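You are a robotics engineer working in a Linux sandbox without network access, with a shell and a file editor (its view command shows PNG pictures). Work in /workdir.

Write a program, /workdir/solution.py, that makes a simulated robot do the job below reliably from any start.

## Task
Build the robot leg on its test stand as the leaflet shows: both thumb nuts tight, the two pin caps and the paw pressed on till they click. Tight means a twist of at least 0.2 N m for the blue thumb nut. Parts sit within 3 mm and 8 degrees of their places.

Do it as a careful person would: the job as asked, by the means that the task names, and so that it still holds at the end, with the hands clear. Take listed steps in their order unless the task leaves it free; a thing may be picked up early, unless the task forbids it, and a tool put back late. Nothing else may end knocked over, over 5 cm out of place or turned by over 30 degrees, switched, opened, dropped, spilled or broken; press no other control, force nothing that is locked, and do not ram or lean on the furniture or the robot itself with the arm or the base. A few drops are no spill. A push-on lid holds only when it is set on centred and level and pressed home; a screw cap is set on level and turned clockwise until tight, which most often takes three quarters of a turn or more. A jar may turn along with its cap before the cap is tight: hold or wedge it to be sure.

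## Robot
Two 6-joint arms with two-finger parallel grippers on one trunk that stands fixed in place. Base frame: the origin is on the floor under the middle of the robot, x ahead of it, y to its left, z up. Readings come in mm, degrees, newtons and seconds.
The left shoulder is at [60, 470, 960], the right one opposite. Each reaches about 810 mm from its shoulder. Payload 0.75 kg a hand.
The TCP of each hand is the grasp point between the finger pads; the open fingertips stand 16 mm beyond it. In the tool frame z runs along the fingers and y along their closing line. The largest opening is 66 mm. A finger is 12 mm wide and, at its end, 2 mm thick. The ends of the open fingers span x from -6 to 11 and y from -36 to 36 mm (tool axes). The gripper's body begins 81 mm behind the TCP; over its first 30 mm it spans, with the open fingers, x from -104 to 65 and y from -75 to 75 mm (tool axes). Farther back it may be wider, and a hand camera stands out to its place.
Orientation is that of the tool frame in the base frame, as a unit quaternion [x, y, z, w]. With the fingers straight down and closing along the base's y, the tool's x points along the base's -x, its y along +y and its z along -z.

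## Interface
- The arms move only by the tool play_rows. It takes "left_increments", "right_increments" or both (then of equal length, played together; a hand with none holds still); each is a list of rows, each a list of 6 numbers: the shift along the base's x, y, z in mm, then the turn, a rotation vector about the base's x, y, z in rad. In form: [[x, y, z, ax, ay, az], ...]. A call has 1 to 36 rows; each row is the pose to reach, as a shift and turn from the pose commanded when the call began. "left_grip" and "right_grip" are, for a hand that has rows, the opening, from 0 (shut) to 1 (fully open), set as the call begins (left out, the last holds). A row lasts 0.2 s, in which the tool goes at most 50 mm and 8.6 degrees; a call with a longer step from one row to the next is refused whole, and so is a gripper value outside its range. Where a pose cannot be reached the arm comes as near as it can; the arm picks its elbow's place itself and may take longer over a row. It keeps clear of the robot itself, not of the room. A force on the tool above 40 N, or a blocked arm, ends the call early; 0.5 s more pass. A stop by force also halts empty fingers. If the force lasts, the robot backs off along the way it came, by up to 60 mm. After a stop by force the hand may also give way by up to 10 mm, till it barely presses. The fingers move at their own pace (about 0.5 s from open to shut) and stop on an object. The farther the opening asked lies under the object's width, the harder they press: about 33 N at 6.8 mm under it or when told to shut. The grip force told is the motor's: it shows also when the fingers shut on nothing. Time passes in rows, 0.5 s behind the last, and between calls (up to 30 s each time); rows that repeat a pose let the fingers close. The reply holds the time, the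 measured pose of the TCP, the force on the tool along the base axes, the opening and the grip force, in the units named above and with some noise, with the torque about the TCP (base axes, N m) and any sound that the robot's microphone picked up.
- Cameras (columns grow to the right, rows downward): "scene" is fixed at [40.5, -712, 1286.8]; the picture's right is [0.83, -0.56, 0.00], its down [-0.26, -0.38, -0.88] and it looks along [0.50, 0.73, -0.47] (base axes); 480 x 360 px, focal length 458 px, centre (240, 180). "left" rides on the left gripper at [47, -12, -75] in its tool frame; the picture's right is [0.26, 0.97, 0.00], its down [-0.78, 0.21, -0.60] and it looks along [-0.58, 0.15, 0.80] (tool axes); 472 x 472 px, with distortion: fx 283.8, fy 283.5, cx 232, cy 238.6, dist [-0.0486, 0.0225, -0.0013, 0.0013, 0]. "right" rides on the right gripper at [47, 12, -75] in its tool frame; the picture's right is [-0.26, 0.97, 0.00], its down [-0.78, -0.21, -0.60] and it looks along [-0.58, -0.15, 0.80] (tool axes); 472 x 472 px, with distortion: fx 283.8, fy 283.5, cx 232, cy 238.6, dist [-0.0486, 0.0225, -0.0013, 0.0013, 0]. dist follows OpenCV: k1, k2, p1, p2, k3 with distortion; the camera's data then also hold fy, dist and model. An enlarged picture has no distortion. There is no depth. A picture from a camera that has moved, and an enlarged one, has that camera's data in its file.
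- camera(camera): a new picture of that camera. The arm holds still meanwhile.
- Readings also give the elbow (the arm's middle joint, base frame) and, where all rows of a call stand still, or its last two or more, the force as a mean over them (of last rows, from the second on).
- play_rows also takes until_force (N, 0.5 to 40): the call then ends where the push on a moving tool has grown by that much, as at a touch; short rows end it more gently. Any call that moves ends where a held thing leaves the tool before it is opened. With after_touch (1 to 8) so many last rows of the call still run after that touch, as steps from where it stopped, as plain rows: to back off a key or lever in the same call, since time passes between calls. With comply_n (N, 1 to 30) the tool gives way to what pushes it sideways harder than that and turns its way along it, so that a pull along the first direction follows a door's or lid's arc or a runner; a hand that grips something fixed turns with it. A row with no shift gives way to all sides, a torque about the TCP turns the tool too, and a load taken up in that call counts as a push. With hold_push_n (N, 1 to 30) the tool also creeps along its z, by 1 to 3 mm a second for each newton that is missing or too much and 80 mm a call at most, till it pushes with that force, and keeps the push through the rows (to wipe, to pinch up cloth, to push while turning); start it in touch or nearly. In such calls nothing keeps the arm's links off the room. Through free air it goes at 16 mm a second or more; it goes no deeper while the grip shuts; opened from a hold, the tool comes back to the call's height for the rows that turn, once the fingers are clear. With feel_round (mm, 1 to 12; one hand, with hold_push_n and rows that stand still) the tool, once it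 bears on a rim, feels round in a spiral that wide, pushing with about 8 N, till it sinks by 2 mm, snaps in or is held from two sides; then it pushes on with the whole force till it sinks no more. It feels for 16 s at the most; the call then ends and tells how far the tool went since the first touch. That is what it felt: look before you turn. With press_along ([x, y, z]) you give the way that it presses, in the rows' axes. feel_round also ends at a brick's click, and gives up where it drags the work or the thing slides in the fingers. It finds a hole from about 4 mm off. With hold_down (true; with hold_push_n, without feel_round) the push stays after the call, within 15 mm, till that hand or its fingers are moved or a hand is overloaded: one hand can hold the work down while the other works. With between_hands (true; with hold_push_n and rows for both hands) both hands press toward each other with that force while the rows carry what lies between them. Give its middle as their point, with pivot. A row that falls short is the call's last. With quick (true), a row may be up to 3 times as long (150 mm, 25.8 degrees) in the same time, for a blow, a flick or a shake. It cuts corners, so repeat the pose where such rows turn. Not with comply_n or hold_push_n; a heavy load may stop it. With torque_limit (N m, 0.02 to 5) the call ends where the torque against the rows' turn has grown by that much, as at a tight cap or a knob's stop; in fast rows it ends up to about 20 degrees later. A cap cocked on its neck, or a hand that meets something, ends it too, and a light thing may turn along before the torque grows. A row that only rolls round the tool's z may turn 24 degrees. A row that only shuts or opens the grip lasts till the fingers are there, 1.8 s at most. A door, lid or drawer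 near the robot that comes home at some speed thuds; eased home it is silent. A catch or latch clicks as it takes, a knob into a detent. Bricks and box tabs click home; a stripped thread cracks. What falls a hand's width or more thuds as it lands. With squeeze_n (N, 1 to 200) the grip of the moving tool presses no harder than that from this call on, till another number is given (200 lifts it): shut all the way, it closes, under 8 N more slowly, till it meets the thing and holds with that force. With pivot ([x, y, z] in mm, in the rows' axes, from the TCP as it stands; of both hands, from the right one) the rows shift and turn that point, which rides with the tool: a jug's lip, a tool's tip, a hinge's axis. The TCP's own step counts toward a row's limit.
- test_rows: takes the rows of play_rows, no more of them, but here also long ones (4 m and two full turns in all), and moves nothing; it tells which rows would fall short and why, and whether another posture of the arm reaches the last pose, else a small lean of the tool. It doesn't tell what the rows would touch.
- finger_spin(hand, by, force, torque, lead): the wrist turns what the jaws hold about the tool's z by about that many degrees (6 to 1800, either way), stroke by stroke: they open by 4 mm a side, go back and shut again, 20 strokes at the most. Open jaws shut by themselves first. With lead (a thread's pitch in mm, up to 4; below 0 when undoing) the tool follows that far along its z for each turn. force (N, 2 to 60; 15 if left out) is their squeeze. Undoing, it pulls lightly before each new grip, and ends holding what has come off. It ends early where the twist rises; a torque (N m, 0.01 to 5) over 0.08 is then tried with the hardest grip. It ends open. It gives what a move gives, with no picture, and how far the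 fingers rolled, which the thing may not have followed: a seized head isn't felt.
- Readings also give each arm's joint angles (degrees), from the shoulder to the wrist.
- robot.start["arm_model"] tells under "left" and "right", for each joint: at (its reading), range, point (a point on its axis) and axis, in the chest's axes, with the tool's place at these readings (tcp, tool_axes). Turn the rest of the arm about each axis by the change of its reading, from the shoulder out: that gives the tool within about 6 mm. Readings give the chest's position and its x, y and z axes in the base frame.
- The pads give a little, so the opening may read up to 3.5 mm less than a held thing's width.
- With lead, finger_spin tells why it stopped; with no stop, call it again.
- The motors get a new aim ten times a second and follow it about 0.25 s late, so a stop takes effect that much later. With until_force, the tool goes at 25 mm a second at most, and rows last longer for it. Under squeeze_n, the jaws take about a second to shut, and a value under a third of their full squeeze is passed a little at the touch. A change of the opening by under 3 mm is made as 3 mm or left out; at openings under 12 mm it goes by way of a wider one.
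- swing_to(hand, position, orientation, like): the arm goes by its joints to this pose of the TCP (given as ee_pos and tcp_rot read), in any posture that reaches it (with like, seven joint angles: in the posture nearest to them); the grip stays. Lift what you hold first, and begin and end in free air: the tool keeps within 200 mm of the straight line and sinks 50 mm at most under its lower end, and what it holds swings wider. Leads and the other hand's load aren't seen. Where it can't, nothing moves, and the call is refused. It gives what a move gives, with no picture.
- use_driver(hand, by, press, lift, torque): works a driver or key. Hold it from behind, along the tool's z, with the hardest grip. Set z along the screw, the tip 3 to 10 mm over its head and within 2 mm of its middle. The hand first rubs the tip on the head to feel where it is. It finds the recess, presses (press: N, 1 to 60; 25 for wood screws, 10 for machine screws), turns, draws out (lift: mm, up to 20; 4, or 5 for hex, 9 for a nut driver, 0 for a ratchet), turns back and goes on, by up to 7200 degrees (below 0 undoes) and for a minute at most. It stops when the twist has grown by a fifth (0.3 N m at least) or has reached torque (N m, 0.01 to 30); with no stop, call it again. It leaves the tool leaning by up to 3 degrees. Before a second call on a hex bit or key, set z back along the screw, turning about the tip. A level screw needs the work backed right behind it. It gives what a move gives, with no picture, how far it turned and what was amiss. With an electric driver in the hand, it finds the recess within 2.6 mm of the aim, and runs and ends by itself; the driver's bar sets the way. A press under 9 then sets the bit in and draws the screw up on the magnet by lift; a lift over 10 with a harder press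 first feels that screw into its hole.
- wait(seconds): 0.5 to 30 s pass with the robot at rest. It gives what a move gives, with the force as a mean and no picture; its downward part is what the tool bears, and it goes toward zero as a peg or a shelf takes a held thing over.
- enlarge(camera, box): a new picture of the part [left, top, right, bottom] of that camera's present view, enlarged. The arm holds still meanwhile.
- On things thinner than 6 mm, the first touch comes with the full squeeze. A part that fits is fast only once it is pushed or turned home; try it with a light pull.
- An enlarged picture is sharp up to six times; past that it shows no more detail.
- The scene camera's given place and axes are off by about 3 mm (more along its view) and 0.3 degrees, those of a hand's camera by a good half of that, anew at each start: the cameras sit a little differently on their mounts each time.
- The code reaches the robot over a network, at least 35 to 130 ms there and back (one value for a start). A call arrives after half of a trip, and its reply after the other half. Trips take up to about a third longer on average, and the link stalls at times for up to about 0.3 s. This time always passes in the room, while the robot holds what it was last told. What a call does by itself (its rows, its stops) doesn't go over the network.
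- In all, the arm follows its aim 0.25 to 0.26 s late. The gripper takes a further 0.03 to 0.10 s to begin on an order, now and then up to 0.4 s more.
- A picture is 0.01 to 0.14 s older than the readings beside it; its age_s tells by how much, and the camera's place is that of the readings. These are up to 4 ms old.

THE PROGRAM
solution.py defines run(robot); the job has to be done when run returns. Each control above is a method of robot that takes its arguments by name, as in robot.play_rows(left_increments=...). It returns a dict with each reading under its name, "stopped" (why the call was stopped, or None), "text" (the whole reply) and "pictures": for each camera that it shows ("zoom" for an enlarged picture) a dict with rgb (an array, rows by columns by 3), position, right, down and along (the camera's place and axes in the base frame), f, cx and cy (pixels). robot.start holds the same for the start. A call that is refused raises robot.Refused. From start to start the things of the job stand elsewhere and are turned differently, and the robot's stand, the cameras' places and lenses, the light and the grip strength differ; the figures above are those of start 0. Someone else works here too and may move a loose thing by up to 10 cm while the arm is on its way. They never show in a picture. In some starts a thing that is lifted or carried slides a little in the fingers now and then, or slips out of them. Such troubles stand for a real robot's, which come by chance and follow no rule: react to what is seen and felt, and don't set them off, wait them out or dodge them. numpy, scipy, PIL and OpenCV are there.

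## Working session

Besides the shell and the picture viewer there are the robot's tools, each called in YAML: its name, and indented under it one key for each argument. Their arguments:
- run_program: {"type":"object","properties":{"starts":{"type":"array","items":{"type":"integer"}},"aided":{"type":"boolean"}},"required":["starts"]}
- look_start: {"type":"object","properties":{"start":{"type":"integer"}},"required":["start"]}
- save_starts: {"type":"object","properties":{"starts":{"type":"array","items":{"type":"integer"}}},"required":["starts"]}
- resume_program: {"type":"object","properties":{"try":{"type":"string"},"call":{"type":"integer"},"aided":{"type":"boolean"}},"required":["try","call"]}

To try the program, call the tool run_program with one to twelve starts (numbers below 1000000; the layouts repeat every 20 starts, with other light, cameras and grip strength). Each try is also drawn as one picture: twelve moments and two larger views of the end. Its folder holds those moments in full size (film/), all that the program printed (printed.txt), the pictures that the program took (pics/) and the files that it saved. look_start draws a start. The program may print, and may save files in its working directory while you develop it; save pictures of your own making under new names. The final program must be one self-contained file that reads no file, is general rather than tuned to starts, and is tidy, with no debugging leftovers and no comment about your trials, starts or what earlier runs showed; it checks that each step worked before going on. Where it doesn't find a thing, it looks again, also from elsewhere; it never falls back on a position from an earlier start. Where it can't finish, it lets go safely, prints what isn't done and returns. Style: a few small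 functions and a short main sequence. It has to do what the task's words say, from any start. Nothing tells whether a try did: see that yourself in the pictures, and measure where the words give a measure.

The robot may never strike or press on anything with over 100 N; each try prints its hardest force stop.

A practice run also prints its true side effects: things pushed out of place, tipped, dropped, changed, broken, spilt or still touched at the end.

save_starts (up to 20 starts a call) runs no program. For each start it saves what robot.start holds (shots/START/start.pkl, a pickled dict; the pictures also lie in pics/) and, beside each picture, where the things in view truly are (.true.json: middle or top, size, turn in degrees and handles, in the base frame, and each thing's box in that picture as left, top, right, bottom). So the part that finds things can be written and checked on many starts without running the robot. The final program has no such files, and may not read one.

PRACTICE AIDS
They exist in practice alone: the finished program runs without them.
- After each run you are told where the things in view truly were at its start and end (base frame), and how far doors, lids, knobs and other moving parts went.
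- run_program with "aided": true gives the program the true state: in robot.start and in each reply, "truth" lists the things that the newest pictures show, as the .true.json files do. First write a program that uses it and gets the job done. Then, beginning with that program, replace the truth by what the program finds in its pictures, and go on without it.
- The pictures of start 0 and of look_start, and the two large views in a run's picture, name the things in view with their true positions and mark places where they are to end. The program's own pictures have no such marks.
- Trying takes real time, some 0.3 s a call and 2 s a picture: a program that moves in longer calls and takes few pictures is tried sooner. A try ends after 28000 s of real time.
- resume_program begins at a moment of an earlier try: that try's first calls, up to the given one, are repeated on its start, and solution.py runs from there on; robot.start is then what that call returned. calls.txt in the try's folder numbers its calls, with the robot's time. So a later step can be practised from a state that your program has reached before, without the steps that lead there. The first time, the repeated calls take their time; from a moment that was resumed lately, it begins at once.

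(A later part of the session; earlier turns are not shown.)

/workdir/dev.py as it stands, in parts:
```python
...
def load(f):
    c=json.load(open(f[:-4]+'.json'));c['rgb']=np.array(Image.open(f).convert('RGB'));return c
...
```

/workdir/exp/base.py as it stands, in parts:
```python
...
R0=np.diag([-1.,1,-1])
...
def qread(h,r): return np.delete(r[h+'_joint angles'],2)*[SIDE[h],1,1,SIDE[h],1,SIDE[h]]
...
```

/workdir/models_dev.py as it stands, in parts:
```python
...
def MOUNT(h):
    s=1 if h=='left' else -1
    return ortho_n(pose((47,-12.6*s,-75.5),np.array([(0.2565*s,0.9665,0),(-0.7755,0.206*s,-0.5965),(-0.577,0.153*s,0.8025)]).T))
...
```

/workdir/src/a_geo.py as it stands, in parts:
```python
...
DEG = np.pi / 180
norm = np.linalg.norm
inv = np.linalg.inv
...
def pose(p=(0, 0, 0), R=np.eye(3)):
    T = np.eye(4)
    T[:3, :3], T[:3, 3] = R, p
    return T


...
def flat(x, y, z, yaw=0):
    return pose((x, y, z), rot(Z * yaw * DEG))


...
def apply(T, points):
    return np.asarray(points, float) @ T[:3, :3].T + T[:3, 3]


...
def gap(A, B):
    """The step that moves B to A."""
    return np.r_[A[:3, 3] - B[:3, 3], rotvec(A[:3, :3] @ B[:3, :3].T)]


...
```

```bash
cd /workdir; cat models_dev.py; cat bund2.py; cat ls.py; cat mont.py
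```

```text
exec(open('/workdir/src/a_geo.py').read());exec(open('/workdir/src/c_fit.py').read())
P0=dict(
 mid=107,knee=167.3,px=-12,py=26,shaft=52.3,beam=-40,
 s_x0=-17.5,s_x1=262.5,s_y0=-84,s_y1=52,s_r=8,s_t=8,s_lx0=13.5,s_lx1=114,s_ly0=-73,s_ly1=-60,s_pr=8,s_ph=36,s_sr=3,s_sh=84,s_rr=6,s_rh=50,s_rh2=47,
 s_b0=69,s_b1=110,s_bw=12,s_bh=47,s_f0=70,s_f1=80,s_fw=9,s_fh=54,
 f_t=8,f_r0=14,f_r1=14,f_w=17.5,f_w0=42,f_w1=75,f_h=3.3,f_p0=22,f_p1=62.5,f_pw=10.3,f_pr=4,f_ph=34,f_pc=1,
 r_r=7,r_t=6,r_h=3.3,c_r=12.5,c_t=6,c_h=3.3,c_h2=4.4,
 n_t=16,n_r=16,n_pk=11.4,n_l=7,n_lw=10,n_w0=13.5,n_w1=8,n_wx=55,n_len=100,n_fr=10.5,n_pr=3,n_ph=28,n_qr=4,n_qh=25,n_pc=1,n_qc=1,n_in=6,n_d=5,
 v_l=20.2,v_w=10,v_h=36,v_fl=27,v_fw=9.3,v_f0=27,v_f1=29.5,v_sh=10,v_hr=4.6,v_top=44,v_dx=24,v_dy=5,v_dr=2.2,v_p0=8,v_p1=24,v_ha=0,
 k_r0=9,k_r1=7,k_t=8,k_hr=4.9,k_pr=3,k_ph=21,k_pc=1,k_ha=0,
 b_r=11,b_c=.7,b_h=7,b_o=9.2,b_i=5.8,b_b=4.8,
 a_r=7.5,a_c=.8,a_h=20,a_b=4,
 p_r=8,p_c=1.4,p_h=11,p_b=3.6,
 t_r=12.7,t_h=15,t_z=5,t_cr=8,t_b=3.5,t_c=1,
 w_r=16,w_h=18,w_t=13,w_z=14,w_b=4.6,w_r0=15.5,
 L_x=105,L_y=120,L_t=11,L_rw=4,L_rh=26, R_x=120,R_y=140,R_rw=4,R_rh=26,
)
def along(p,pts): return apply(flat(0,0,0,p['beam']),pts)
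def spec(name,p):
    g=type('G',(),p)
    if name=='stand':
        K=flat(g.knee,0,0,g.beam)
        return ([slab(0,g.s_t,*[ring(g.s_r,0,x,y) for x in(g.s_x0+g.s_r,g.s_x1-g.s_r) for y in(g.s_y0+g.s_r,g.s_y1-g.s_r)]),
          *[slab(g.s_t,g.s_ph,ring(g.s_pr,0,x)) for x in(0,g.mid)],*[pin(g.s_sr,g.s_ph,g.s_sh,x,0,.8) for x in(0,g.mid)],
          slab(g.s_t,g.s_rh,ring(g.s_rr,0,g.shaft+g.px,g.py)),slab(g.s_t,g.s_rh2,ring(g.s_rr,0,g.knee+g.px,g.py)),
          apply(K,slab(g.s_t,g.s_bh,rect(g.s_b0,g.s_b1,-g.s_bw,g.s_bw))),
          *[apply(K,slab(g.s_bh,g.s_fh,rect(g.s_f0,g.s_f1,s*g.s_fw,s*g.s_bw))) for s in(1,-1)]],
          [(rect(g.s_lx0,g.s_lx1,g.s_ly0,g.s_ly1,g.s_t),Z)],2.)
    if name=='frame':
        return ([slab(0,g.f_t,ring(g.f_r0,0),ring(g.f_r1,0,g.knee),rect(g.f_w0,g.f_w1,-g.f_w,g.f_w)),pin(g.f_pr,g.f_t,g.f_ph,g.knee,0,g.f_pc)],
          [(ring(g.f_h,g.f_t,x,n=20),Z) for x in(0,g.mid)]+[(rect(g.f_p0,g.f_p1,-g.f_pw,g.f_pw,g.f_t),Z)],1.5)
    if name=='rod':
        l=g.knee-g.shaft
        return [slab(0,g.r_t,ring(g.r_r,0),ring(g.r_r,0,l))],[(ring(g.r_h,g.r_t,x,n=20),Z) for x in(0,l)],1.5
    if name=='cover':
        return [slab(0,g.c_t,ring(g.c_r,0),ring(g.c_r,0,g.knee))],[(ring(r,g.c_t,x,n=20),Z) for r,x in((g.c_h,0),(g.c_h,g.mid),(g.c_h2,g.knee))],1.5
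    if name=='shin':
        K=flat(0,0,0,g.beam);fx,fy,_=apply(K,[g.n_len,0,0])
        return ([slab(0,g.n_t,ring(g.n_r,0)),slab(0,g.n_t,ring(g.n_lw,0),ring(g.n_l,0,g.px,g.py)),
           apply(K,slab(0,g.n_t,rect(0,.1,-g.n_w0,g.n_w0),rect(g.n_wx-.1,g.n_wx,-g.n_w1,g.n_w1))),apply(K,slab(0,g.n_t,rect(g.n_wx-1,g.n_len,-g.n_w1,g.n_w1))),
           slab(0,g.n_t,ring(g.n_fr,0,fx,fy)),pin(g.n_pr,g.n_t,g.n_ph,g.px,g.py,g.n_pc),pin(g.n_qr,g.n_t,g.n_qh,fx,fy,g.n_qc)],[(ring(g.n_pk,g.n_t),Z)],1.5)
    if name=='servo':
        return ([slab(0,g.v_h,rect(-g.v_l,g.v_l,-g.v_w,g.v_w)),slab(g.v_f0,g.v_f1,rect(-g.v_fl,g.v_fl,-g.v_fw,g.v_fw)),slab(g.v_h,g.v_top,ring(g.v_hr,0,g.v_sh,n=6,start=g.v_ha))],
           [(ring(g.v_dr,g.v_f1,x*g.v_dx,y*g.v_dy,16),Z) for x in(1,-1) for y in(1,-1)]
           +[(rect(-g.v_l,g.v_l,g.v_p0,g.v_p1,s*g.v_w)[:,[0,2,1]],s*Y) for s in(1,-1)]+[(rect(-g.v_w,g.v_w,g.v_p0,g.v_p1,s*g.v_l)[:,[2,0,1]],s*X) for s in(1,-1)],1.)
    if name=='crank':
        return [slab(0,g.k_t,ring(g.k_r0,0),ring(g.k_r1,0,g.px,g.py)),pin(g.k_pr,g.k_t,g.k_ph,g.px,g.py,g.k_pc)],[(ring(g.k_hr,g.k_t,n=6,start=g.k_ha),Z)],1.
    if name=='bearing':
        return [lathe([(g.b_r-g.b_c,0),(g.b_r,g.b_c),(g.b_r,g.b_h-g.b_c),(g.b_r-g.b_c,g.b_h)])],[(ring(r,z),n) for r in(g.b_o,g.b_i,g.b_b) for z,n in((g.b_h,Z),(0,-Z))],2.
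    if name=='spacer':
        return [lathe([(g.a_r-g.a_c,0),(g.a_r,g.a_c),(g.a_r,g.a_h-g.a_c),(g.a_r-g.a_c,g.a_h)])],[(ring(g.a_b,g.a_h),Z),(ring(g.a_b,0),-Z)],1.
    if name=='cap':
        return [lathe([(g.p_r,0),(g.p_r,g.p_h-g.p_c),(g.p_r-g.p_c,g.p_h)])],[(ring(g.p_b,0),-Z)],1.
    if name=='nut':
        return [lathe([(g.t_r,g.t_z),(g.t_r,g.t_h-g.t_c),(g.t_r-g.t_c,g.t_h)]),slab(0,g.t_z,ring(g.t_cr,0))],[(ring(g.t_b,g.t_h),Z),(ring(g.t_b,0),-Z)],1.5
    if name=='paw':
        return [lathe([(g.w_r0,0),(g.w_r,g.w_z),(g.w_t,g.w_h)])],[(ring(g.w_b,0),-Z)],1.5
    if name in 'LR':
        x,y,w,h=[p[name+k] for k in('_x','_y','_rw','_rh')]
        return [slab(0,g.L_t,rect(-x,x,-y,y)),slab(g.L_t,h,rect(-x,x,y-w,y))],[],4.
def verts(name,p):
    s,l,_=spec(name,p);return np.vstack(list(s)+[a for a,n in l])
def build(name,p): return Shape(*spec(name,p))
def campose(c): return pose(c['position'],np.array([c['right'],c['down'],c['along']]).T)
def ortho_n(T):
    u,_,v=np.linalg.svd(T[:3,:3]);return pose(T[:3,3],u@v)
def truthpose(t,sh):
    R=rot(Z*t['yaw']*DEG);return pose(np.array(t['centre'])-R@sh.middle,R)
def draw(view,items,s=2):
    im=cv2.resize(view.rgb,None,fx=s,fy=s,interpolation=cv2.INTER_CUBIC)
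    for k,(sh,T) in enumerate(items):
        e=Edges(view,sh,T,.5,[(a,b,-.1) for j,(a,b) in enumerate(items) if j!=k],most=3000)
        if not len(e.index): continue
        m,w,_=e.match(T,.15)
        for u,ww in zip(e.pixels,w): cv2.circle(im,tuple(np.round((u*s+(s-1)/2)*16).astype(int)),14,(0,255,0) if ww>.25 else (255,0,0),-1,cv2.LINE_AA,4)
    return im
P0.update(L_x=125,L_y=140,R_x=125,R_y=140,L_rw=5,R_rw=5,g_z=16,g_x0=-2.5,g_x1=8,g_t=2,g_X0=-20,g_X1=18,g_Y0=3,g_Y1=25,g_wx=2.5,g_wz=-5,g_w0=-11,g_w1=11,g_y=0)
_spec=spec
def spec(name,p):
    g=type('G',(),p)
    if name.startswith('finger'):
        s=1 if name[-1]=='+' else -1
        yy=lambda z:g.g_y+g.g_Y0*(g.g_z-z)/(g.g_z+45)
        pts=np.array([(x,y+g.g_y,g.g_z) for x in(g.g_x0,g.g_x1) for y in(0,g.g_t)]+[(x,y+g.g_y,-45) for x in(g.g_X0,g.g_X1) for y in(g.g_Y0,g.g_Y1)])
        win=np.array([(g.g_wx,yy(g.g_wz),g.g_wz),(g.g_w0,yy(-44),-44),(g.g_w1,yy(-44),-44)])
        return [pts*[1,s,1]],[(win*[1,s,1],-s*Y)],1.
    return _spec(name,p)
def undist(c):
    if 'dist' not in c: return c
    K=np.array([[c['f'],0,c['cx']-.5],[0,c['fy'],c['cy']-.5],[0,0,1]]);K2=K.copy();K2[1,1]=c['f']
    return dict(c,rgb=cv2.undistort(c['rgb'],K,np.array(c['dist']),None,K2))
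def MOUNT(h):
    s=1 if h=='left' else -1
    return ortho_n(pose((47,-12.6*s,-75.5),np.array([(0.2565*s,0.9665,0),(-0.7755,0.206*s,-0.5965),(-0.577,0.153*s,0.8025)]).T))
def bundle(p,free,cams,insts,obs,reaches,pri=1.,fixed={},most=500):
    """cams: {key:[T,prior,T0]} insts: {key:[name,T,prior,T0]} obs: [(view,camkey,[instkeys],offset)]"""
    p=dict(p);p0=dict(p);ci={k:len(free)+6*i for i,k in enumerate(cams)};ii={k:len(free)+6*len(cams)+6*i for i,k in enumerate(insts)};N=len(free)+6*len(cams)+6*len(insts)
    for reach in reaches:
        names={v[0] for v in insts.values()};S={n:build(n,p) for n in names};D={}
        for n in names:
            v0=verts(n,p);dv=[(j,(verts(n,{**p,k:p[k]+.01})-v0)/.01) for j,k in enumerate(free)];dv=[(j,d) for j,d in dv if abs(d).max()>1e-6];s=S[n]
            D[n]=([j for j,d in dv],np.array([d[s.ends[:,0]]*(1-s.share)+d[s.ends[:,1]]*s.share for j,d in dv]).reshape(len(dv),len(s.points),3))
        H=np.zeros((N,N));b=np.zeros(N);sc={}
        for view,ck,iks,scr in obs:
            view.T=cams[ck][0];view.screens=[(a,view.T@T,m) for a,T,m in scr]
            for k in iks:
                n,T=insts[k][:2];e=Edges(view,S[n],T,reach,[(S[insts[j][0]],insts[j][1],.3) for j in iks if j!=k and insts[j][0] not in('L','R')],most)
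                if len(e.index)<5: continue
                m,w,J=e.match(T,reach*.35);sc.setdefault(n,[]).extend(w);w=w/np.maximum(reach*.35,1.5/e.scale)**2/2
                js,d=D[n];pts=apply(T,e.local)
                A=np.c_[np.einsum('knj,nj->nk',d[:,e.index],J[:,:3]@T[:3,:3]),J,-J[:,:3],-np.cross(pts-view.T[:3,3],J[:,:3])]
                ix=np.r_[js,ii[k]+np.arange(6),ci[ck]+np.arange(6)].astype(int)
                H[np.ix_(ix,ix)]+=(A.T*w)@A;b[ix]+=(A.T*w)@m
            view.blurred={}
        for j,k in enumerate(free):
            if k in fixed: H[j,j]+=1e6;b[j]+=1e6*(fixed[k]-p[k])
            else: H[j,j]+=pri;b[j]+=pri*(p0[k]-p[k])
        for k,(T,I,T0) in cams.items(): s=slice(ci[k],ci[k]+6);H[s,s]+=I;b[s]+=I@gap(T0,T)
        for k,(n,T,I,T0) in insts.items(): s=slice(ii[k],ii[k]+6);H[s,s]+=I;b[s]+=I@gap(T0,T)
        x=np.linalg.solve(H,b)*1.3
        for j,k in enumerate(free): p[k]+=x[j]
        for k in cams: cams[k][0]=moved(cams[k][0],x[ci[k]:ci[k]+6])
        for k in insts: insts[k][1]=moved(insts[k][1],x[ii[k]:ii[k]+6])
    C=np.sqrt(np.diag(np.linalg.inv(H)))
    print(' '.join(f'{k}={p[k]:.2f}'+(f'({C[j]:.2f})' if C[j]>.08 else '') for j,k in enumerate(free)));print({n:round(np.mean(w),2) for n,w in sc.items()})
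    return p
from dev import *
from models_dev import *
p,cams,insts,obs,reads=pickle.load(open('b0.pkl','rb'))
bad={k for k,r in reads.items() if r[2]<.225}
obs=[o for o in obs if o[1] not in bad];cams={k:v for k,v in cams.items() if k not in bad}
free=[k for k in p if k[:2]!='g_']
p=bundle(p,free,cams,insts,obs,[5,5,4,4,3,3,2,2,1.5,1.5,1,1,.7,.7,.5,.5,.5],pri=.3,fixed={'L_t':11},most=250)
pickle.dump((p,cams,insts,obs,reads),open('b1.pkl','wb'))
for k,v in insts.items():
    if v[0] in('L','R'): print(k,v[1][:3,3],yaw_of(v[1]))
import sys,pickle,glob,json
def pics(d):
    log=pickle.load(open(d+'/log.pkl','rb'));fs=sorted(f for f in glob.glob(d+'/pics/*.png') if '/000_' not in f)
    last=None
    for n,k,r in log:
        if 'left_ee_pos' in r: last=r
        r['last']=last
    es=[e for e in log[1:] if e[2].get('pictures')]
    assert len(fs)==len(es),(len(fs),len(es))
    return list(zip(fs,es))
if __name__=='__main__':
  for d in sys.argv[1:]:
    print(d,' '.join(f[-12:-9].strip('/')+':'+(e[2]['tag']['name'].split()[-1] if 'tag' in e[2] else e[1]['camera']) for f,e in pics(d)))
import sys
from PIL import Image, ImageDraw
def mont(files,out,cols=2,scale=1.0,labels=True):
    ims=[Image.open(f).convert('RGB') if isinstance(f,str) else Image.fromarray(f) for f in files]
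    ims=[i.resize((int(i.width*scale),int(i.height*scale)),Image.LANCZOS) for i in ims]
    w=max(i.width for i in ims);h=max(i.height for i in ims)
    rows=(len(ims)+cols-1)//cols
    M=Image.new('RGB',(w*cols,h*rows))
    d=ImageDraw.Draw(M)
    for k,i in enumerate(ims):
        M.paste(i,((k%cols)*w,(k//cols)*h))
        if labels: d.text(((k%cols)*w+3,(k//cols)*h+3),files[k][-28:] if isinstance(files[k],str) else str(k),fill=(255,255,0))
    M.save(out)
if __name__=='__main__':
    mont(sys.argv[4:],sys.argv[1],int(sys.argv[2]),float(sys.argv[3]))
```

View /workdir/start0/pics/000_scene.png

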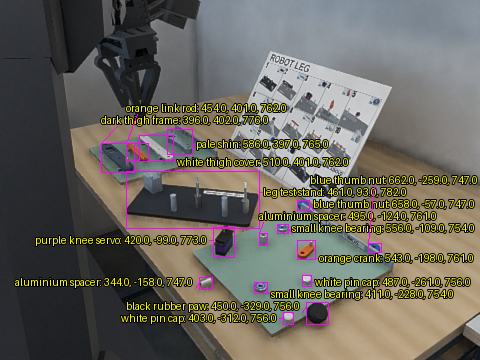

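```bash
cd /workdir; cat bund.py dev.py exp/e5.py; ls v | tail -60; ls runs; python3 -c "
import json;print(json.dumps(json.load(open('shots/1/pics/'+[f for f in __import__('os').listdir('shots/1/pics') if 'true' in f and 'scene' in f][0])))[:5000])"
```

```text
from dev import *
from models_dev import *
import sys
p=dict(P0);p.update(g_x0=-2.2,g_x1=7.9,g_t=1.4,g_X0=-22.2,g_X1=20.3,g_Y0=5,g_Y1=27.8,g_y=0,g_z=17,v_h=34.5,s_rh=52,s_bh=45,s_fh=52,n_len=101,n_qh=24,n_t=15.6)
FM={s:Shape([spec('finger'+s,p)[0][0],slab(-85,-45,rect(-22,29,4,32))*[1,1 if s=='+' else -1,1]]) for s in '+-'}
def screens(h,o): return [(FM[n],inv(MOUNT(h))@pose((0,s*o/2,0)),2.5) for s,n in((1,'+'),(-1,'-'))]
def about(I,d):
    A=np.eye(6);A[:3,3:]=-np.cross(np.eye(3),d);return A.T@I@A
S={n:build(n,p) for n in 'stand frame rod cover shin servo crank bearing spacer cap nut paw L R'.split()}
cams={};insts={};obs=[];reads={}
for d in sorted(glob.glob('runs/00[78]*')):
    log=pickle.load(open(d+'/log.pkl','rb'));tr=log[0][2]['truth'];ks=[]
    for i,t in enumerate(tr):
        n=t['name'].split()[-1]
        if t['tilt'] not in(0,180): continue
        T=truthpose(t,S[n])
        if t['tilt']: T=pose(T[:3,3]+Z*t['size'][2],rot(X*np.pi))
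        else: T[2,3]=t['foot_top_z'][0]
        insts[d,i]=[n,T,spread([1,1,.3],[.02,.02,.5]),T];ks.append((d,i))
        if n=='frame':
            T=flat(*t['centre'][:2],740,t['yaw'])@pose((0,102,0));insts[d,'L']=['L',T,spread([3,3,.01],[.01,.01,1]),T];ks.append((d,'L'))
    c=log[0][2]['pictures']['scene'];T=ortho_n(campose(c));cams[d,'scene']=[T,spread(3,.3),T]
    P=pics(d)
    if '008' in d:
        im=ortho(load(P[1][0]),[450,-220],0,751,500,400,2).astype(float);m=((im[...,1]>im[...,0]*1.08)&(im[...,1]>im[...,2]*.98)).astype('u1')
        cs=max(cv2.findContours(cv2.morphologyEx(m,cv2.MORPH_OPEN,np.ones((7,7))),0,1)[0],key=cv2.contourArea);(x,y),(w,h),a=cv2.minAreaRect(cs)
        T=flat(200+x/2+3,-20-y/2,740,-90-((a+45)%90-45));print(T[:3,3],w/2,h/2,yaw_of(T));insts[d,'R']=['R',T,spread([6,6,.01],[.01,.01,2]),T];ks.append((d,'R'))
    world=Shape([apply(insts[k][1],s) for k in ks for s in spec(insts[k][0],p)[0]],[(apply(insts[k][1],l),insts[k][1][:3,:3]@n) for k in ks for l,n in spec(insts[k][0],p)[1]],3.)
    for f,(n,k,r) in P:
        h=k['camera']
        if n!='enlarge': continue
        c=load(f);v=View(c,ortho_n(campose(c)))
        if h=='scene': ck=(d,'scene');scr=[]
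        else:
            ck=(d,h,r['last']['time_s']);scr=screens(h,66)
            if ck not in cams:
                v.screens=[(a,v.T@T,m) for a,T,m in scr];best=None;rng=np.random.default_rng(0)
                I=about(spread(10,3),-v.T[:3,3])
                for tr_ in range(5):
                    W=pose(v.T[:3,3])@pose(rng.normal(0,5,3)*(tr_>0),rot(rng.normal(0,2*DEG,3)*(tr_>0)))@pose(-v.T[:3,3])
                    F=Fit(world,W,[v],about(spread(10,3),v.T[:3,3]),24,finest=.5,anchor=np.eye(4))
                    if best is None or F.score>best.score: best=F
                    if F.score>.45: break
                T=inv(best.T)@v.T;cams[ck]=[T,spread(10,3),T];reads[ck]=(r['last'],v.T,best.score,f)
        v.T=cams[ck][0]
        vis=[k for k in ks if v.shows(apply(insts[k][1],S[insts[k][0]].points[::10])).sum()>3 and (v.f/norm(insts[k][1][:3,3]-v.T[:3,3])>(1 if S[insts[k][0]].radius<40 else .3))]
        obs.append((v,ck,vis,scr));v.blurred={}
print(np.array([r[2] for r in reads.values()]))
pickle.dump((p,cams,insts,obs,reads),open('b0.pkl','wb'))
import numpy as np,cv2,json,pickle,glob
from PIL import Image
from scipy.spatial.transform import Rotation as Rot
from ls import pics
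from mont import mont
np.set_printoptions(precision=2,suppress=True,linewidth=200)
def load(f):
    c=json.load(open(f[:-4]+'.json'));c['rgb']=np.array(Image.open(f).convert('RGB'));return c
def ortho(c,P,yaw,z,w,h,s=5):
    a=np.radians(yaw);ex=np.array([np.cos(a),np.sin(a),0]);ey=np.array([-np.sin(a),np.cos(a),0])
    X,Y=np.meshgrid(np.arange(-w/2,w/2,1/s),np.arange(h/2,-h/2,-1/s))
    W=np.array([P[0],P[1],z])+X[...,None]*ex+Y[...,None]*ey-c['position']
    C=W@np.array([c['right'],c['down'],c['along']]).T
    im=cv2.remap(c['rgb'],(C[...,0]/C[...,2]*c['f']+c['cx']-.5).astype('f4'),(C[...,1]/C[...,2]*c['f']+c['cy']-.5).astype('f4'),cv2.INTER_CUBIC)
    return im
def grid(im,w,h,s=5):
    o=im.copy()
    for x in range(int(np.ceil(-w/20))*10,int(w/2)+1,10):
        cv2.line(o,(int((x+w/2)*s),0),(int((x+w/2)*s),im.shape[0]),(255,255,0),1)
    for y in range(int(np.ceil(-h/20))*10,int(h/2)+1,10):
        cv2.line(o,(0,int((h/2-y)*s)),(im.shape[1],int((h/2-y)*s)),(255,255,0),1)
    o=(o*.25+im*.75).astype('u1')
    for x in range(int(np.ceil(-w/40))*20,int(w/2)+1,20): cv2.putText(o,str(x),(int((x+w/2)*s),10),0,.4,(255,0,0))
    for y in range(int(np.ceil(-h/40))*20,int(h/2)+1,20): cv2.putText(o,str(y),(0,int((h/2-y)*s)),0,.4,(255,0,0))
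    return o
def run(robot):
    robot=Log(robot)
    try:
        L=Arm(robot,'left');R=Arm(robot,'right');T=robot.start['truth']
        R.move([480,-330,1250],down(0,50));L.move([480,450,1250],down(0,50))
        D={t['name'].split()[-1]:t for t in T}
        lb=(np.array(D['frame']['centre'])+D['shin']['centre'])/2
        rb=np.mean([t['centre'] for t in T if t['size'][0]<60],axis=0)
        for P,s in [(lb,400),(rb,480),(D['stand']['centre'],330),((720,60,850),520)]: szoom(robot,P,s)
        for t in T:
            if t['size'][0]<60: szoom(robot,t['centre'],60)
        rng=np.random.default_rng(1)
        def survey(A,targets):
            for P,size,zlo in targets:
                for tries in range(200):
                    az=np.degrees(np.arctan2(P[1]+470*SIDE[A.h],P[0]-60))
                    Rt=rv([0,0,np.radians(az+rng.uniform(-140,140))])@rv(np.r_[rng.uniform(-.3,.3),rng.uniform(-.5,.5),0])@R0
                    p=np.array(P)-(Rt@[-.3,0,.95])*rng.uniform(100,280)-Rt@[47,0,-75]
                    q=ik(A.h,p,Rt)
                    if np.linalg.norm(fk(A.h,q)[0]-p)<1 and q[2]>25 and q[1]<66 and 15<q[4]<120 and abs(q[5])<165 and p[2]>zlo and p[0]<540 and p[0]>250: break
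                else: continue
                q0=ik(A.h,A.cp,A.cR);n=int(np.abs(q-q0).sum()/7)+1
                qs=[q0+(q-q0)*(i+1)/n for i in range(n)]+[q]*2
                for k in range(0,len(qs),36): playq(A,qs[k:k+36])
                r=robot.enlarge(camera=A.h,box=[0,0,472,472]);zoom(A,P,size)
        L.move([380,300,1000],down(0))
        s=D['stand'];a=np.radians(s['yaw']);d=np.array([np.cos(a),np.sin(a),0])
        survey(L,[(np.array(s['centre'])+d*k,160,890) for k in np.linspace(-100,110,14)]+[(D[n]['centre'],170,850) for n in ['frame','rod','cover','shin']*3])
        L.move([380,400,1050],down(0));R.move([380,-250,1000],down(0))
        survey(R,[(t['centre'],70,860) for t in T if t['size'][0]<60]*2)
    finally: robot.save()
a.png
b.png
002_start0
003_start0
004_start0
005_start0
006_start18
007_start11
007_start13
007_start2
008_start11
008_start3
008_start7
{"time_s": 0.0, "things": [{"name": "leg test stand", "centre": [477.0, 41.0, 782.0], "size": [280.0, 136.0, 84.0], "yaw": -1.0, "tilt": 0, "foot_top_z": [740.0, 824.0], "box": [188, 163, 310, 247]}, {"name": "dark thigh frame", "centre": [348.0, 420.0, 776.0], "size": [195.0, 35.0, 34.0], "yaw": -94.0, "tilt": 0, "foot_top_z": [759.0, 792.0], "box": [73, 144, 124, 179]}, {"name": "purple knee servo", "centre": [385.0, -98.0, 773.0], "size": [54.0, 20.0, 44.0], "yaw": -143.0, "tilt": 0, "foot_top_z": [751.0, 795.0], "box": [274, 228, 286, 256]}, {"name": "orange crank", "centre": [475.0, -144.0, 761.0], "size": [28.0, 42.0, 21.0], "yaw": -58.0, "tilt": 0, "foot_top_z": [751.0, 772.0], "box": [316, 221, 331, 241]}, {"name": "small knee bearing", "centre": [491.0, -213.0, 754.0], "size": [22.0, 22.0, 7.0], "yaw": 115.0, "tilt": 0, "foot_top_z": [751.0, 758.0], "box": [352, 238, 364, 248]}, {"name": "small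 knee bearing", "centre": [304.0, -62.0, 743.0], "size": [22.0, 22.0, 7.0], "yaw": 165.0, "tilt": 0, "foot_top_z": [740.0, 747.0], "box": [234, 261, 245, 271]}, {"name": "pale shin", "centre": [537.0, 403.0, 765.0], "size": [106.0, 108.0, 28.0], "yaw": -54.0, "tilt": 0, "foot_top_z": [751.0, 779.0], "box": [142, 119, 176, 148]}, {"name": "orange link rod", "centre": [406.0, 415.0, 762.0], "size": [129.0, 14.0, 6.0], "yaw": -94.0, "tilt": 0, "foot_top_z": [759.0, 765.0], "box": [102, 142, 134, 163]}, {"name": "aluminium spacer", "centre": [318.0, -249.0, 761.0], "size": [15.0, 15.0, 20.0], "yaw": -108.0, "tilt": 0, "foot_top_z": [751.0, 771.0], "box": [325, 297, 335, 311]}, {"name": "aluminium spacer", "centre": [470.0, -96.0, 761.0], "size": [15.0, 15.0, 20.0], "yaw": 89.0, "tilt": 0, "foot_top_z": [751.0, 771.0], "box": [299, 216, 307, 228]}, {"name": "white thigh cover", "centre": [462.0, 411.0, 762.0], "size": [192.0, 25.0, 6.0], "yaw": -94.0, "tilt": 0, "foot_top_z": [759.0, 765.0], "box": [112, 129, 161, 159]}, {"name": "white pin cap", "centre": [357.0, -172.0, 756.0], "size": [16.0, 16.0, 11.0], "yaw": 108.0, "tilt": 0, "foot_top_z": [751.0, 762.0], "box": [299, 267, 308, 277]}, {"name": "white pin cap", "centre": [319.0, -285.0, 756.0], "size": [16.0, 16.0, 11.0], "yaw": -19.0, "tilt": 0, "foot_top_z": [751.0, 762.0], "box": [344, 311, 354, 322]}, {"name": "blue thumb nut", "centre": [610.0, -64.0, 747.0], "size": [26.0, 26.0, 15.0], "yaw": -162.0, "tilt": 0, "foot_top_z": [740.0, 755.0], "box": [318, 184, 330, 193]}, {"name": "blue thumb nut", "centre": [562.0, -189.0, 758.0], "size": [26.0, 26.0, 15.0], "yaw": -102.0, "tilt": 0, "foot_top_z": [751.0, 766.0], "box": [358, 212, 371, 224]}, {"name": "black rubber paw", "centre": [495.0, -290.0, 760.0], "size": [32.0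, 32.0, 18.0], "yaw": 139.0, "tilt": 0, "foot_top_z": [751.0, 769.0], "box": [387, 249, 406, 267]}]}
```

```bash
cd /workdir; python3 ls.py runs/008_start7 | head -c 1500; echo; P=runs/008_start7/pics; ls $P | wc -l; python3 mont.py v/a.png 4 0.8 $(ls $P/*zoom.png | sed -n '2p;3p;16p;18p;22p;30p;45p;50p;70p;72p;80p;90p')
```

```text
runs/008_start7 004:scene 005:scene 006:scene 007:scene 008:scene 009:scene 010:scene 011:scene 012:scene 013:scene 014:scene 015:scene 016:scene 017:scene 018:scene 022:left 023:left 025:left 026:left 029:left 030:left 033:left 034:left 038:left 039:left 042:left 043:left 047:left 048:left 052:left 053:left 057:left 058:left 061:left 062:left 065:left 066:left 069:left 070:left 073:left 074:left 077:left 078:left 082:left 083:left 086:left 087:left 089:left 090:left 093:left 094:left 098:left 099:left 103:left 104:left 107:left 108:left 110:left 111:left 114:left 115:left 117:left 118:left 121:left 122:left 125:left 126:left 131:right 132:right 136:right 137:right 140:right 141:right 144:right 145:right 149:right 150:right 154:right 155:right 157:right 158:right 162:right 163:right 166:right 167:right 170:right 171:right 173:right 174:right 176:right 177:right 180:right 181:right 183:right 184:right 186:right 187:right 189:right 190:right 193:right 194:right 196:right 197:right 199:right 200:right 202:right 203:right 206:right 207:right 209:right 210:right

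228
```

View /workdir/v/a.png

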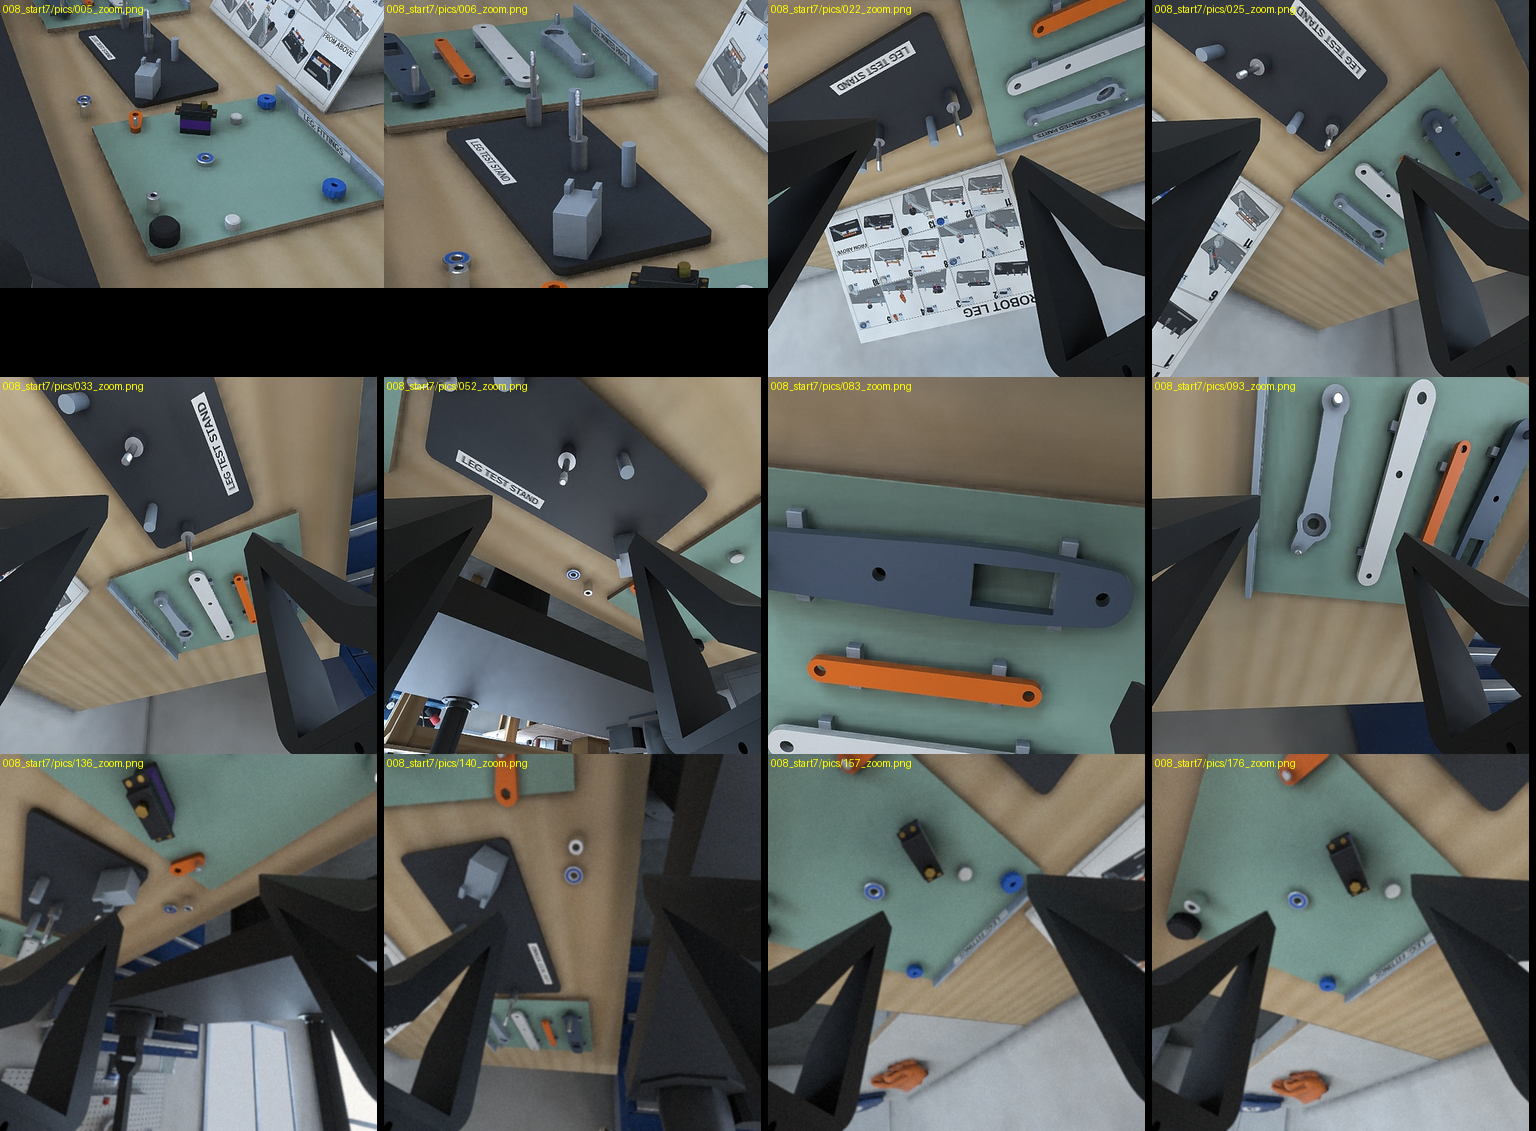

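```bash
cd /workdir; cat > reach.py <<'E'
from dev import *
from models_dev import *
for s in range(20):
    T=json.load(open(f'shots/{s}/pics/000_scene.true.json'))['things']
    for h in('left','right'):
        for t in json.load(open(f'shots/{s}/pics/000_{h}.true.json'))['things']:
            if t['centre'] not in [u['centre'] for u in T]: T.append(t)
    t=[t for t in T if 'stand' in t['name']][0]
    S=flat(*t['centre'][:2],740,t['yaw'])@pose((-122,17,0))
    pts=apply(S,[(0,0,0),(107,0,0),(167,0,0),(243.6,-64,0)])
    dl=norm(pts[:,:2]-[60,470],axis=1);dr=norm(pts[:,:2]-[60,-470],axis=1)
    sm=[u for u in T if u['size'][0]<60]
    d=[min(norm(np.array(u['centre'][:2])-[60,s_*470]) for s_ in(1,-1)) for u in sm]
    sv=[u for u in T if 'servo' in u['name']][0]
    print(s,t['centre'][:2],int(t['yaw']),'L',dl.astype(int),'R',dr.astype(int),len(T),'far small',[(sm[i]['name'].split()[-1],int(d[i])) for i in np.argsort(d)[::-1][:2]], 'chest',pickle.load(open(f'shots/{s}/start.pkl','rb'))['chest position'],np.round(pickle.load(open(f'shots/{s}/start.pkl','rb'))['pictures']['scene']['position']))
E
python3 reach.py
cat > armfit.py <<'E'
from dev import *
from models_dev import *
exec(open('exp/base.py').read().split('class Log')[0]);exec('SIDE'+open('exp/base.py').read().split('\nSIDE')[1]);R0=np.diag([-1.,1,-1])
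p,cams,insts,obs,reads=pickle.load(open('b1.pkl','rb'))
for run in sorted({k[0] for k in reads}):
  for h in('left','right'):
    ks=[k for k in reads if k[0]==run and k[1]==h and k in cams]
    if len(ks)<5: continue
    print(run,h,len(ks))
    for k in ks[::3]:
        r,Tr,sc,f=reads[k];Tt=cams[k][0];M=inv(MOUNT(h))
        g=gap(Tt@M,Tr@M);print(qread(h,r),g[:3],g[3:]/DEG,round(sc,2))
E
python3 armfit.py | head -60
```

```text
0 [461.0, 93.0] 134 L [671 564 504 434] R [662 671 684 767] 16 far small [('nut', 726), ('nut', 637)] chest [0.0, 0.1, 959.9] [  40. -712. 1287.]
1 [477.0, 41.0] -1 L [505 575 619 719] R [606 664 701 708] 16 far small [('nut', 683), ('nut', 575)] chest [0.1, -0.2, 960.1] [-205. -472. 1413.]
2 [469.0, 106.0] -42 L [425 532 592 670] R [746 725 719 655] 16 far small [('nut', 697), ('bearing', 602)] chest [-0.0, 0.1, 959.8] [ 232.  939. 1280.]
3 [471.0, 170.0] -172 L [612 531 490 392] R [833 757 718 727] 16 far small [('nut', 681), ('nut', 592)] chest [0.1, -0.1, 960.1] [ 191. 1016. 1168.]
4 [470.0, 60.0] -86 L [507 580 625 651] R [775 692 649 549] 16 far small [('nut', 652), ('nut', 567)] chest [0.0, -0.2, 960.2] [  29. -764. 1158.]
5 [505.0, 104.0] -89 L [520 579 618 631] R [834 748 703 603] 16 far small [('nut', 694), ('spacer', 648)] chest [0.1, -0.0, 959.8] [  79. -747. 1112.]
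6 [450.0, 103.0] 171 L [648 557 509 409] R [739 684 659 696] 16 far small [('spacer', 562), ('nut', 561)] chest [0.0, -0.0, 960.0] [ 106. -826. 1193.]
7 [391.0, 108.0] -86 L [415 489 536 567] R [778 688 639 539] 16 far small [('nut', 571), ('cap', 513)] chest [-0.0, -0.1, 960.2] [  93. -773. 1208.]
8 [420.0, 67.0] -166 L [620 562 536 450] R [731 646 601 599] 16 far small [('nut', 614), ('nut', 603)] chest [0.0, 0.0, 960.2] [ 116.  881. 1108.]
9 [437.0, 15.0] -1 L [505 568 608 708] R [565 619 655 661] 16 far small [('nut', 585), ('cap', 518)] chest [0.1, 0.1, 960.1] [ -40. -738. 1302.]
10 [395.0, 67.0] -19 L [413 502 554 652] R [634 646 660 627] 16 far small [('nut', 620), ('nut', 600)] chest [-0.0, -0.1, 960.1] [  43. -790. 1189.]
11 [487.0, 150.0] -82 L [470 535 577 598] R [857 775 732 633] 16 far small [('nut', 669), ('crank', 575)] chest [0.1, -0.1, 960.0] [  50.  960. 1221.]
12 [457.0, 69.0] -22 L [446 543 599 694] R [666 682 698 666] 16 far small [('nut', 601), ('nut', 574)] chest [-0.1, -0.1, 960.1] [  80. -819. 1203.]
13 [545.0, 35.0] -168 L [742 674 640 546] R [795 703 653 635] 16 far small [('nut', 651), ('nut', 622)] chest [-0.1, -0.1, 960.0] [ 143. -842. 1156.]
14 [515.0, 50.0] -90 L [558 621 662 678] R [796 713 669 570] 16 far small [('nut', 660), ('cap', 560)] chest [0.1, -0.1, 960.0] [ -26. -754. 1291.]
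15 [489.0, 105.0] -90 L [507 566 605 618] R [827 739 692 592] 16 far small [('nut', 608), ('nut', 603)] chest [-0.1, -0.0, 960.0] [  35. -730. 1241.]
16 [460.0, 72.0] -168 L [651 586 555 464] R [759 673 628 624] 16 far small [('nut', 626), ('spacer', 565)] chest [0.0, -0.2, 959.9] [  82. -780. 1246.]
17 [488.0, 167.0] -3 L [415 502 554 652] R [728 774 805 799] 16 far small [('nut', 712), ('bearing', 639)] chest [-0.3, 0.1, 960.0] [ 166.  982. 1218.]
18 [519.0, 81.0] -16 L [484 581 636 731] R [693 726 751 734] 16 far small [('nut', 627), ('nut', 617)] chest [-0.1, -0.1, 960.1] [  14. -681. 1301.]
19 [439.0, 69.0] -167 L [635 574 545 456] R [744 659 614 610] 16 far small [('nut', 634), ('nut', 602)] chest [0.0, 0.1, 960.1] [ 201.  898. 1247.]
runs/008_start11 left 24
[-33.3  12.6  91.2  -0.9  68.9 -72.8] [ 1.33 -0.1  -0.55] [ 2.8  -1.05 -1.33] 0.46
[-37.3  21.   87.1   9.8  63.5  91. ] [ 3.57 -0.93  1.03] [ 2.41 -0.79 -1.36] 0.36
[-29.1  44.4  53.7 -13.4  86.3  71. ] [ 1.04  0.29 -2.28] [ 2.64 -0.57 -1.17] 0.34
[-30.   25.8  88.4 -21.3  51.3  80.1] [-1.39 -2.2  -3.23] [ 2.62 -0.61 -2.15] 0.37
[-56.6  51.   33.8  16.4  91.1 -80.6] [ 1.83 -0.8   2.83] [ 1.91 -1.91 -0.07] 0.35
[ -32.6    9.6  111.1   30.3   63.2 -122.9] [ 4.58 -2.17  3.92] [ 2.72 -1.08 -1.72] 0.49
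[  2.   41.1  68.   -5.5  93.5 133.1] [ 0.79 -0.7   0.77] [ 2.84  1.01 -1.7 ] 0.47
[  6.6  15.5 105.2 -12.   72.5  25.1] [-1.82  0.51  0.09] [ 2.38  0.83 -2.23] 0.47
runs/008_start11 right 18
[35.7 30.6 81.   3.8 68.8 59.7] [-4.13  3.75  1.39] [ 2.4  -0.8  -0.29] 0.27
[  38.4   24.6   87.1   15.    65.8 -104.3] [-1.83  3.46  2.24] [ 3.    0.17 -0.75] 0.27
[ 38.9  47.6  45.6   5.6  69.4 103.8] [0.58 0.15 3.25] [2.8  0.85 0.39] 0.26
[ 57.2  34.6  75.9 -26.2  66.5  46.7] [-3.25  1.71 -3.  ] [ 1.54  2.31 -0.7 ] 0.26
[  59.9   44.1   56.1  -16.2   90.6 -111. ] [-7.07 -2.22  0.55] [3.48 1.2  0.38] 0.26
[36.7 51.5 34.7  6.2 84.9  5.3] [0.51 2.4  3.23] [2.34 1.26 0.7 ] 0.26
runs/008_start3 left 17
[-33.   31.8  62.4  -1.   78.7 -72.3] [ 0.01 -4.96 -0.7 ] [-1.67 -3.16  3.25] 0.4
[-27.1  38.   60.2  -8.4  83.4 118.7] [-3.91 -8.18 -3.14] [-0.43 -3.43  3.64] 0.3
[-27.6  30.   73.3 -14.9  86.3 104.5] [-3.83 -8.18 -4.78] [ 0.32 -3.35  3.9 ] 0.23
[ -27.    27.4   83.1   28.    68.9 -110.7] [-0.81 -5.19  0.77] [-2.34 -4.28  1.08] 0.36
[ -28.1   27.9   83.3   30.3   68.2 -125.1] [-1.78 -5.51  0.74] [-2.57 -4.27  0.87] 0.39
[ -5.9   5.6 109.6   8.   49.1 124.5] [-0.48 -5.96  1.51] [-0.53 -4.03  2.25] 0.26
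runs/008_start3 right 20
[  18.5   31.5   71.9   14.    73.3 -100.5] [ 1.39 -2.57  3.55] [ 2.66  0.78 -0.7 ] 0.28
[ 62.   10.5 107.3 -17.1  56.  104.4] [-6.19 -3.17 -0.68] [ 0.85  1.26 -0.9 ] 0.26
[ 49.6  13.  104.7   8.1  45.1  99.2] [-2.91 -0.19  3.84] [ 0.92  1.08 -1.13] 0.29
[ 36.5  28.7  90.6 -30.5  48.6  50.3] [-11.16  -7.48  -2.8 ] [ 3.21 -2.07 -1.43] 0.24
[48.2 37.8 62.  15.7 74.8 33.5] [-0.62 -0.66  6.39] [ 1.57  1.78 -0.45] 0.27
[33.5 32.7 80.9 26.2 53.  97.2] [ 2.87 -3.44  6.41] [ 2.78  1.37 -1.14] 0.31
[ 34.9  37.5  63.1 -16.2  76.   50.5] [-0.26  0.19  0.85] [ 1.53  2.92 -0.51] 0.35
runs/008_start7 left 26
[-60.9  -7.8 127.4  28.6  51.4 -41.2] [7.9  7.46 3.23] [ 1.79 -1.02  1.59] 0.48
[-46.7  23.2  83.8   0.4  74.5 -97.9] [-0.13  6.92  1.37] [ 3.11 -0.04  1.41] 0.51
[ -61.3   28.3   84.2   20.5   68.3 -115.5] [2.04 6.23 2.77] [ 2.08 -1.36  1.71] 0.4
[-41.5  41.5  61.4 -13.5  82.4  71.8] [ 3.44  4.34 -1.41] [3.74 0.6  0.99] 0.24
[-41.9  23.7  91.8 -22.1  50.   81.3] [ 0.9   2.46 -2.91] [2.89 1.61 0.18] 0.44
[-16.5  -5.9 137.    2.1  41.1 -43.7] [-1.49  5.26  0.44] [2.12 1.76 0.58] 0.57
[  8.9 -25.8 161.8 -43.9  32.  100.1] [ 0.07 -3.83 -1.44] [-0.37  2.63 -1.06] 0.47
[-17.1  22.5  92.5   8.3  69.6 -21. ] [0.51 5.5  3.77] [2.99 1.06 1.33] 0.57
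[ -5.6  33.   83.2  -5.5  86.9 134.3] [2.03 0.19 3.03] [3.68 2.03 0.55] 0.45
runs/008_start7 right 19
[ 60.2  47.1  55.2 -18.5  95.2 121. ] [-1.23  4.53  0.82] [ 0.49 -1.46 -1.59] 0.3
[ 46.   40.7  68.7  -3.7  91.2 125.1] [0.9  4.45 2.51] [-0.33 -0.23 -2.5 ] 0.29
[ 55.8  22.5  89.5 -16.1  61.2 100.6] [-1.08  3.32  2.27] [ 1.04 -0.35 -1.66] 0.29
[ 20.7   5.1 115.    7.9  43.   99.2] [-2.79  3.45 -0.74] [-0.55 -0.65 -1.89] 0.3
[62.1 39.1 65.9 -5.4 88.4 76.5] [-3.24  3.01 -0.03] [ 0.25 -2.12 -1.59] 0.3
[  7.4  11.8 111.4  24.5  73.   33.7] [-0.26 -1.11 -0.25] [-1.76  0.38 -1.52] 0.33
[ 50.9  10.3 111.4  -8.   73.7 132.4] [2.76 2.41 4.9 ] [ 0.61  0.05 -1.86] 0.37
```

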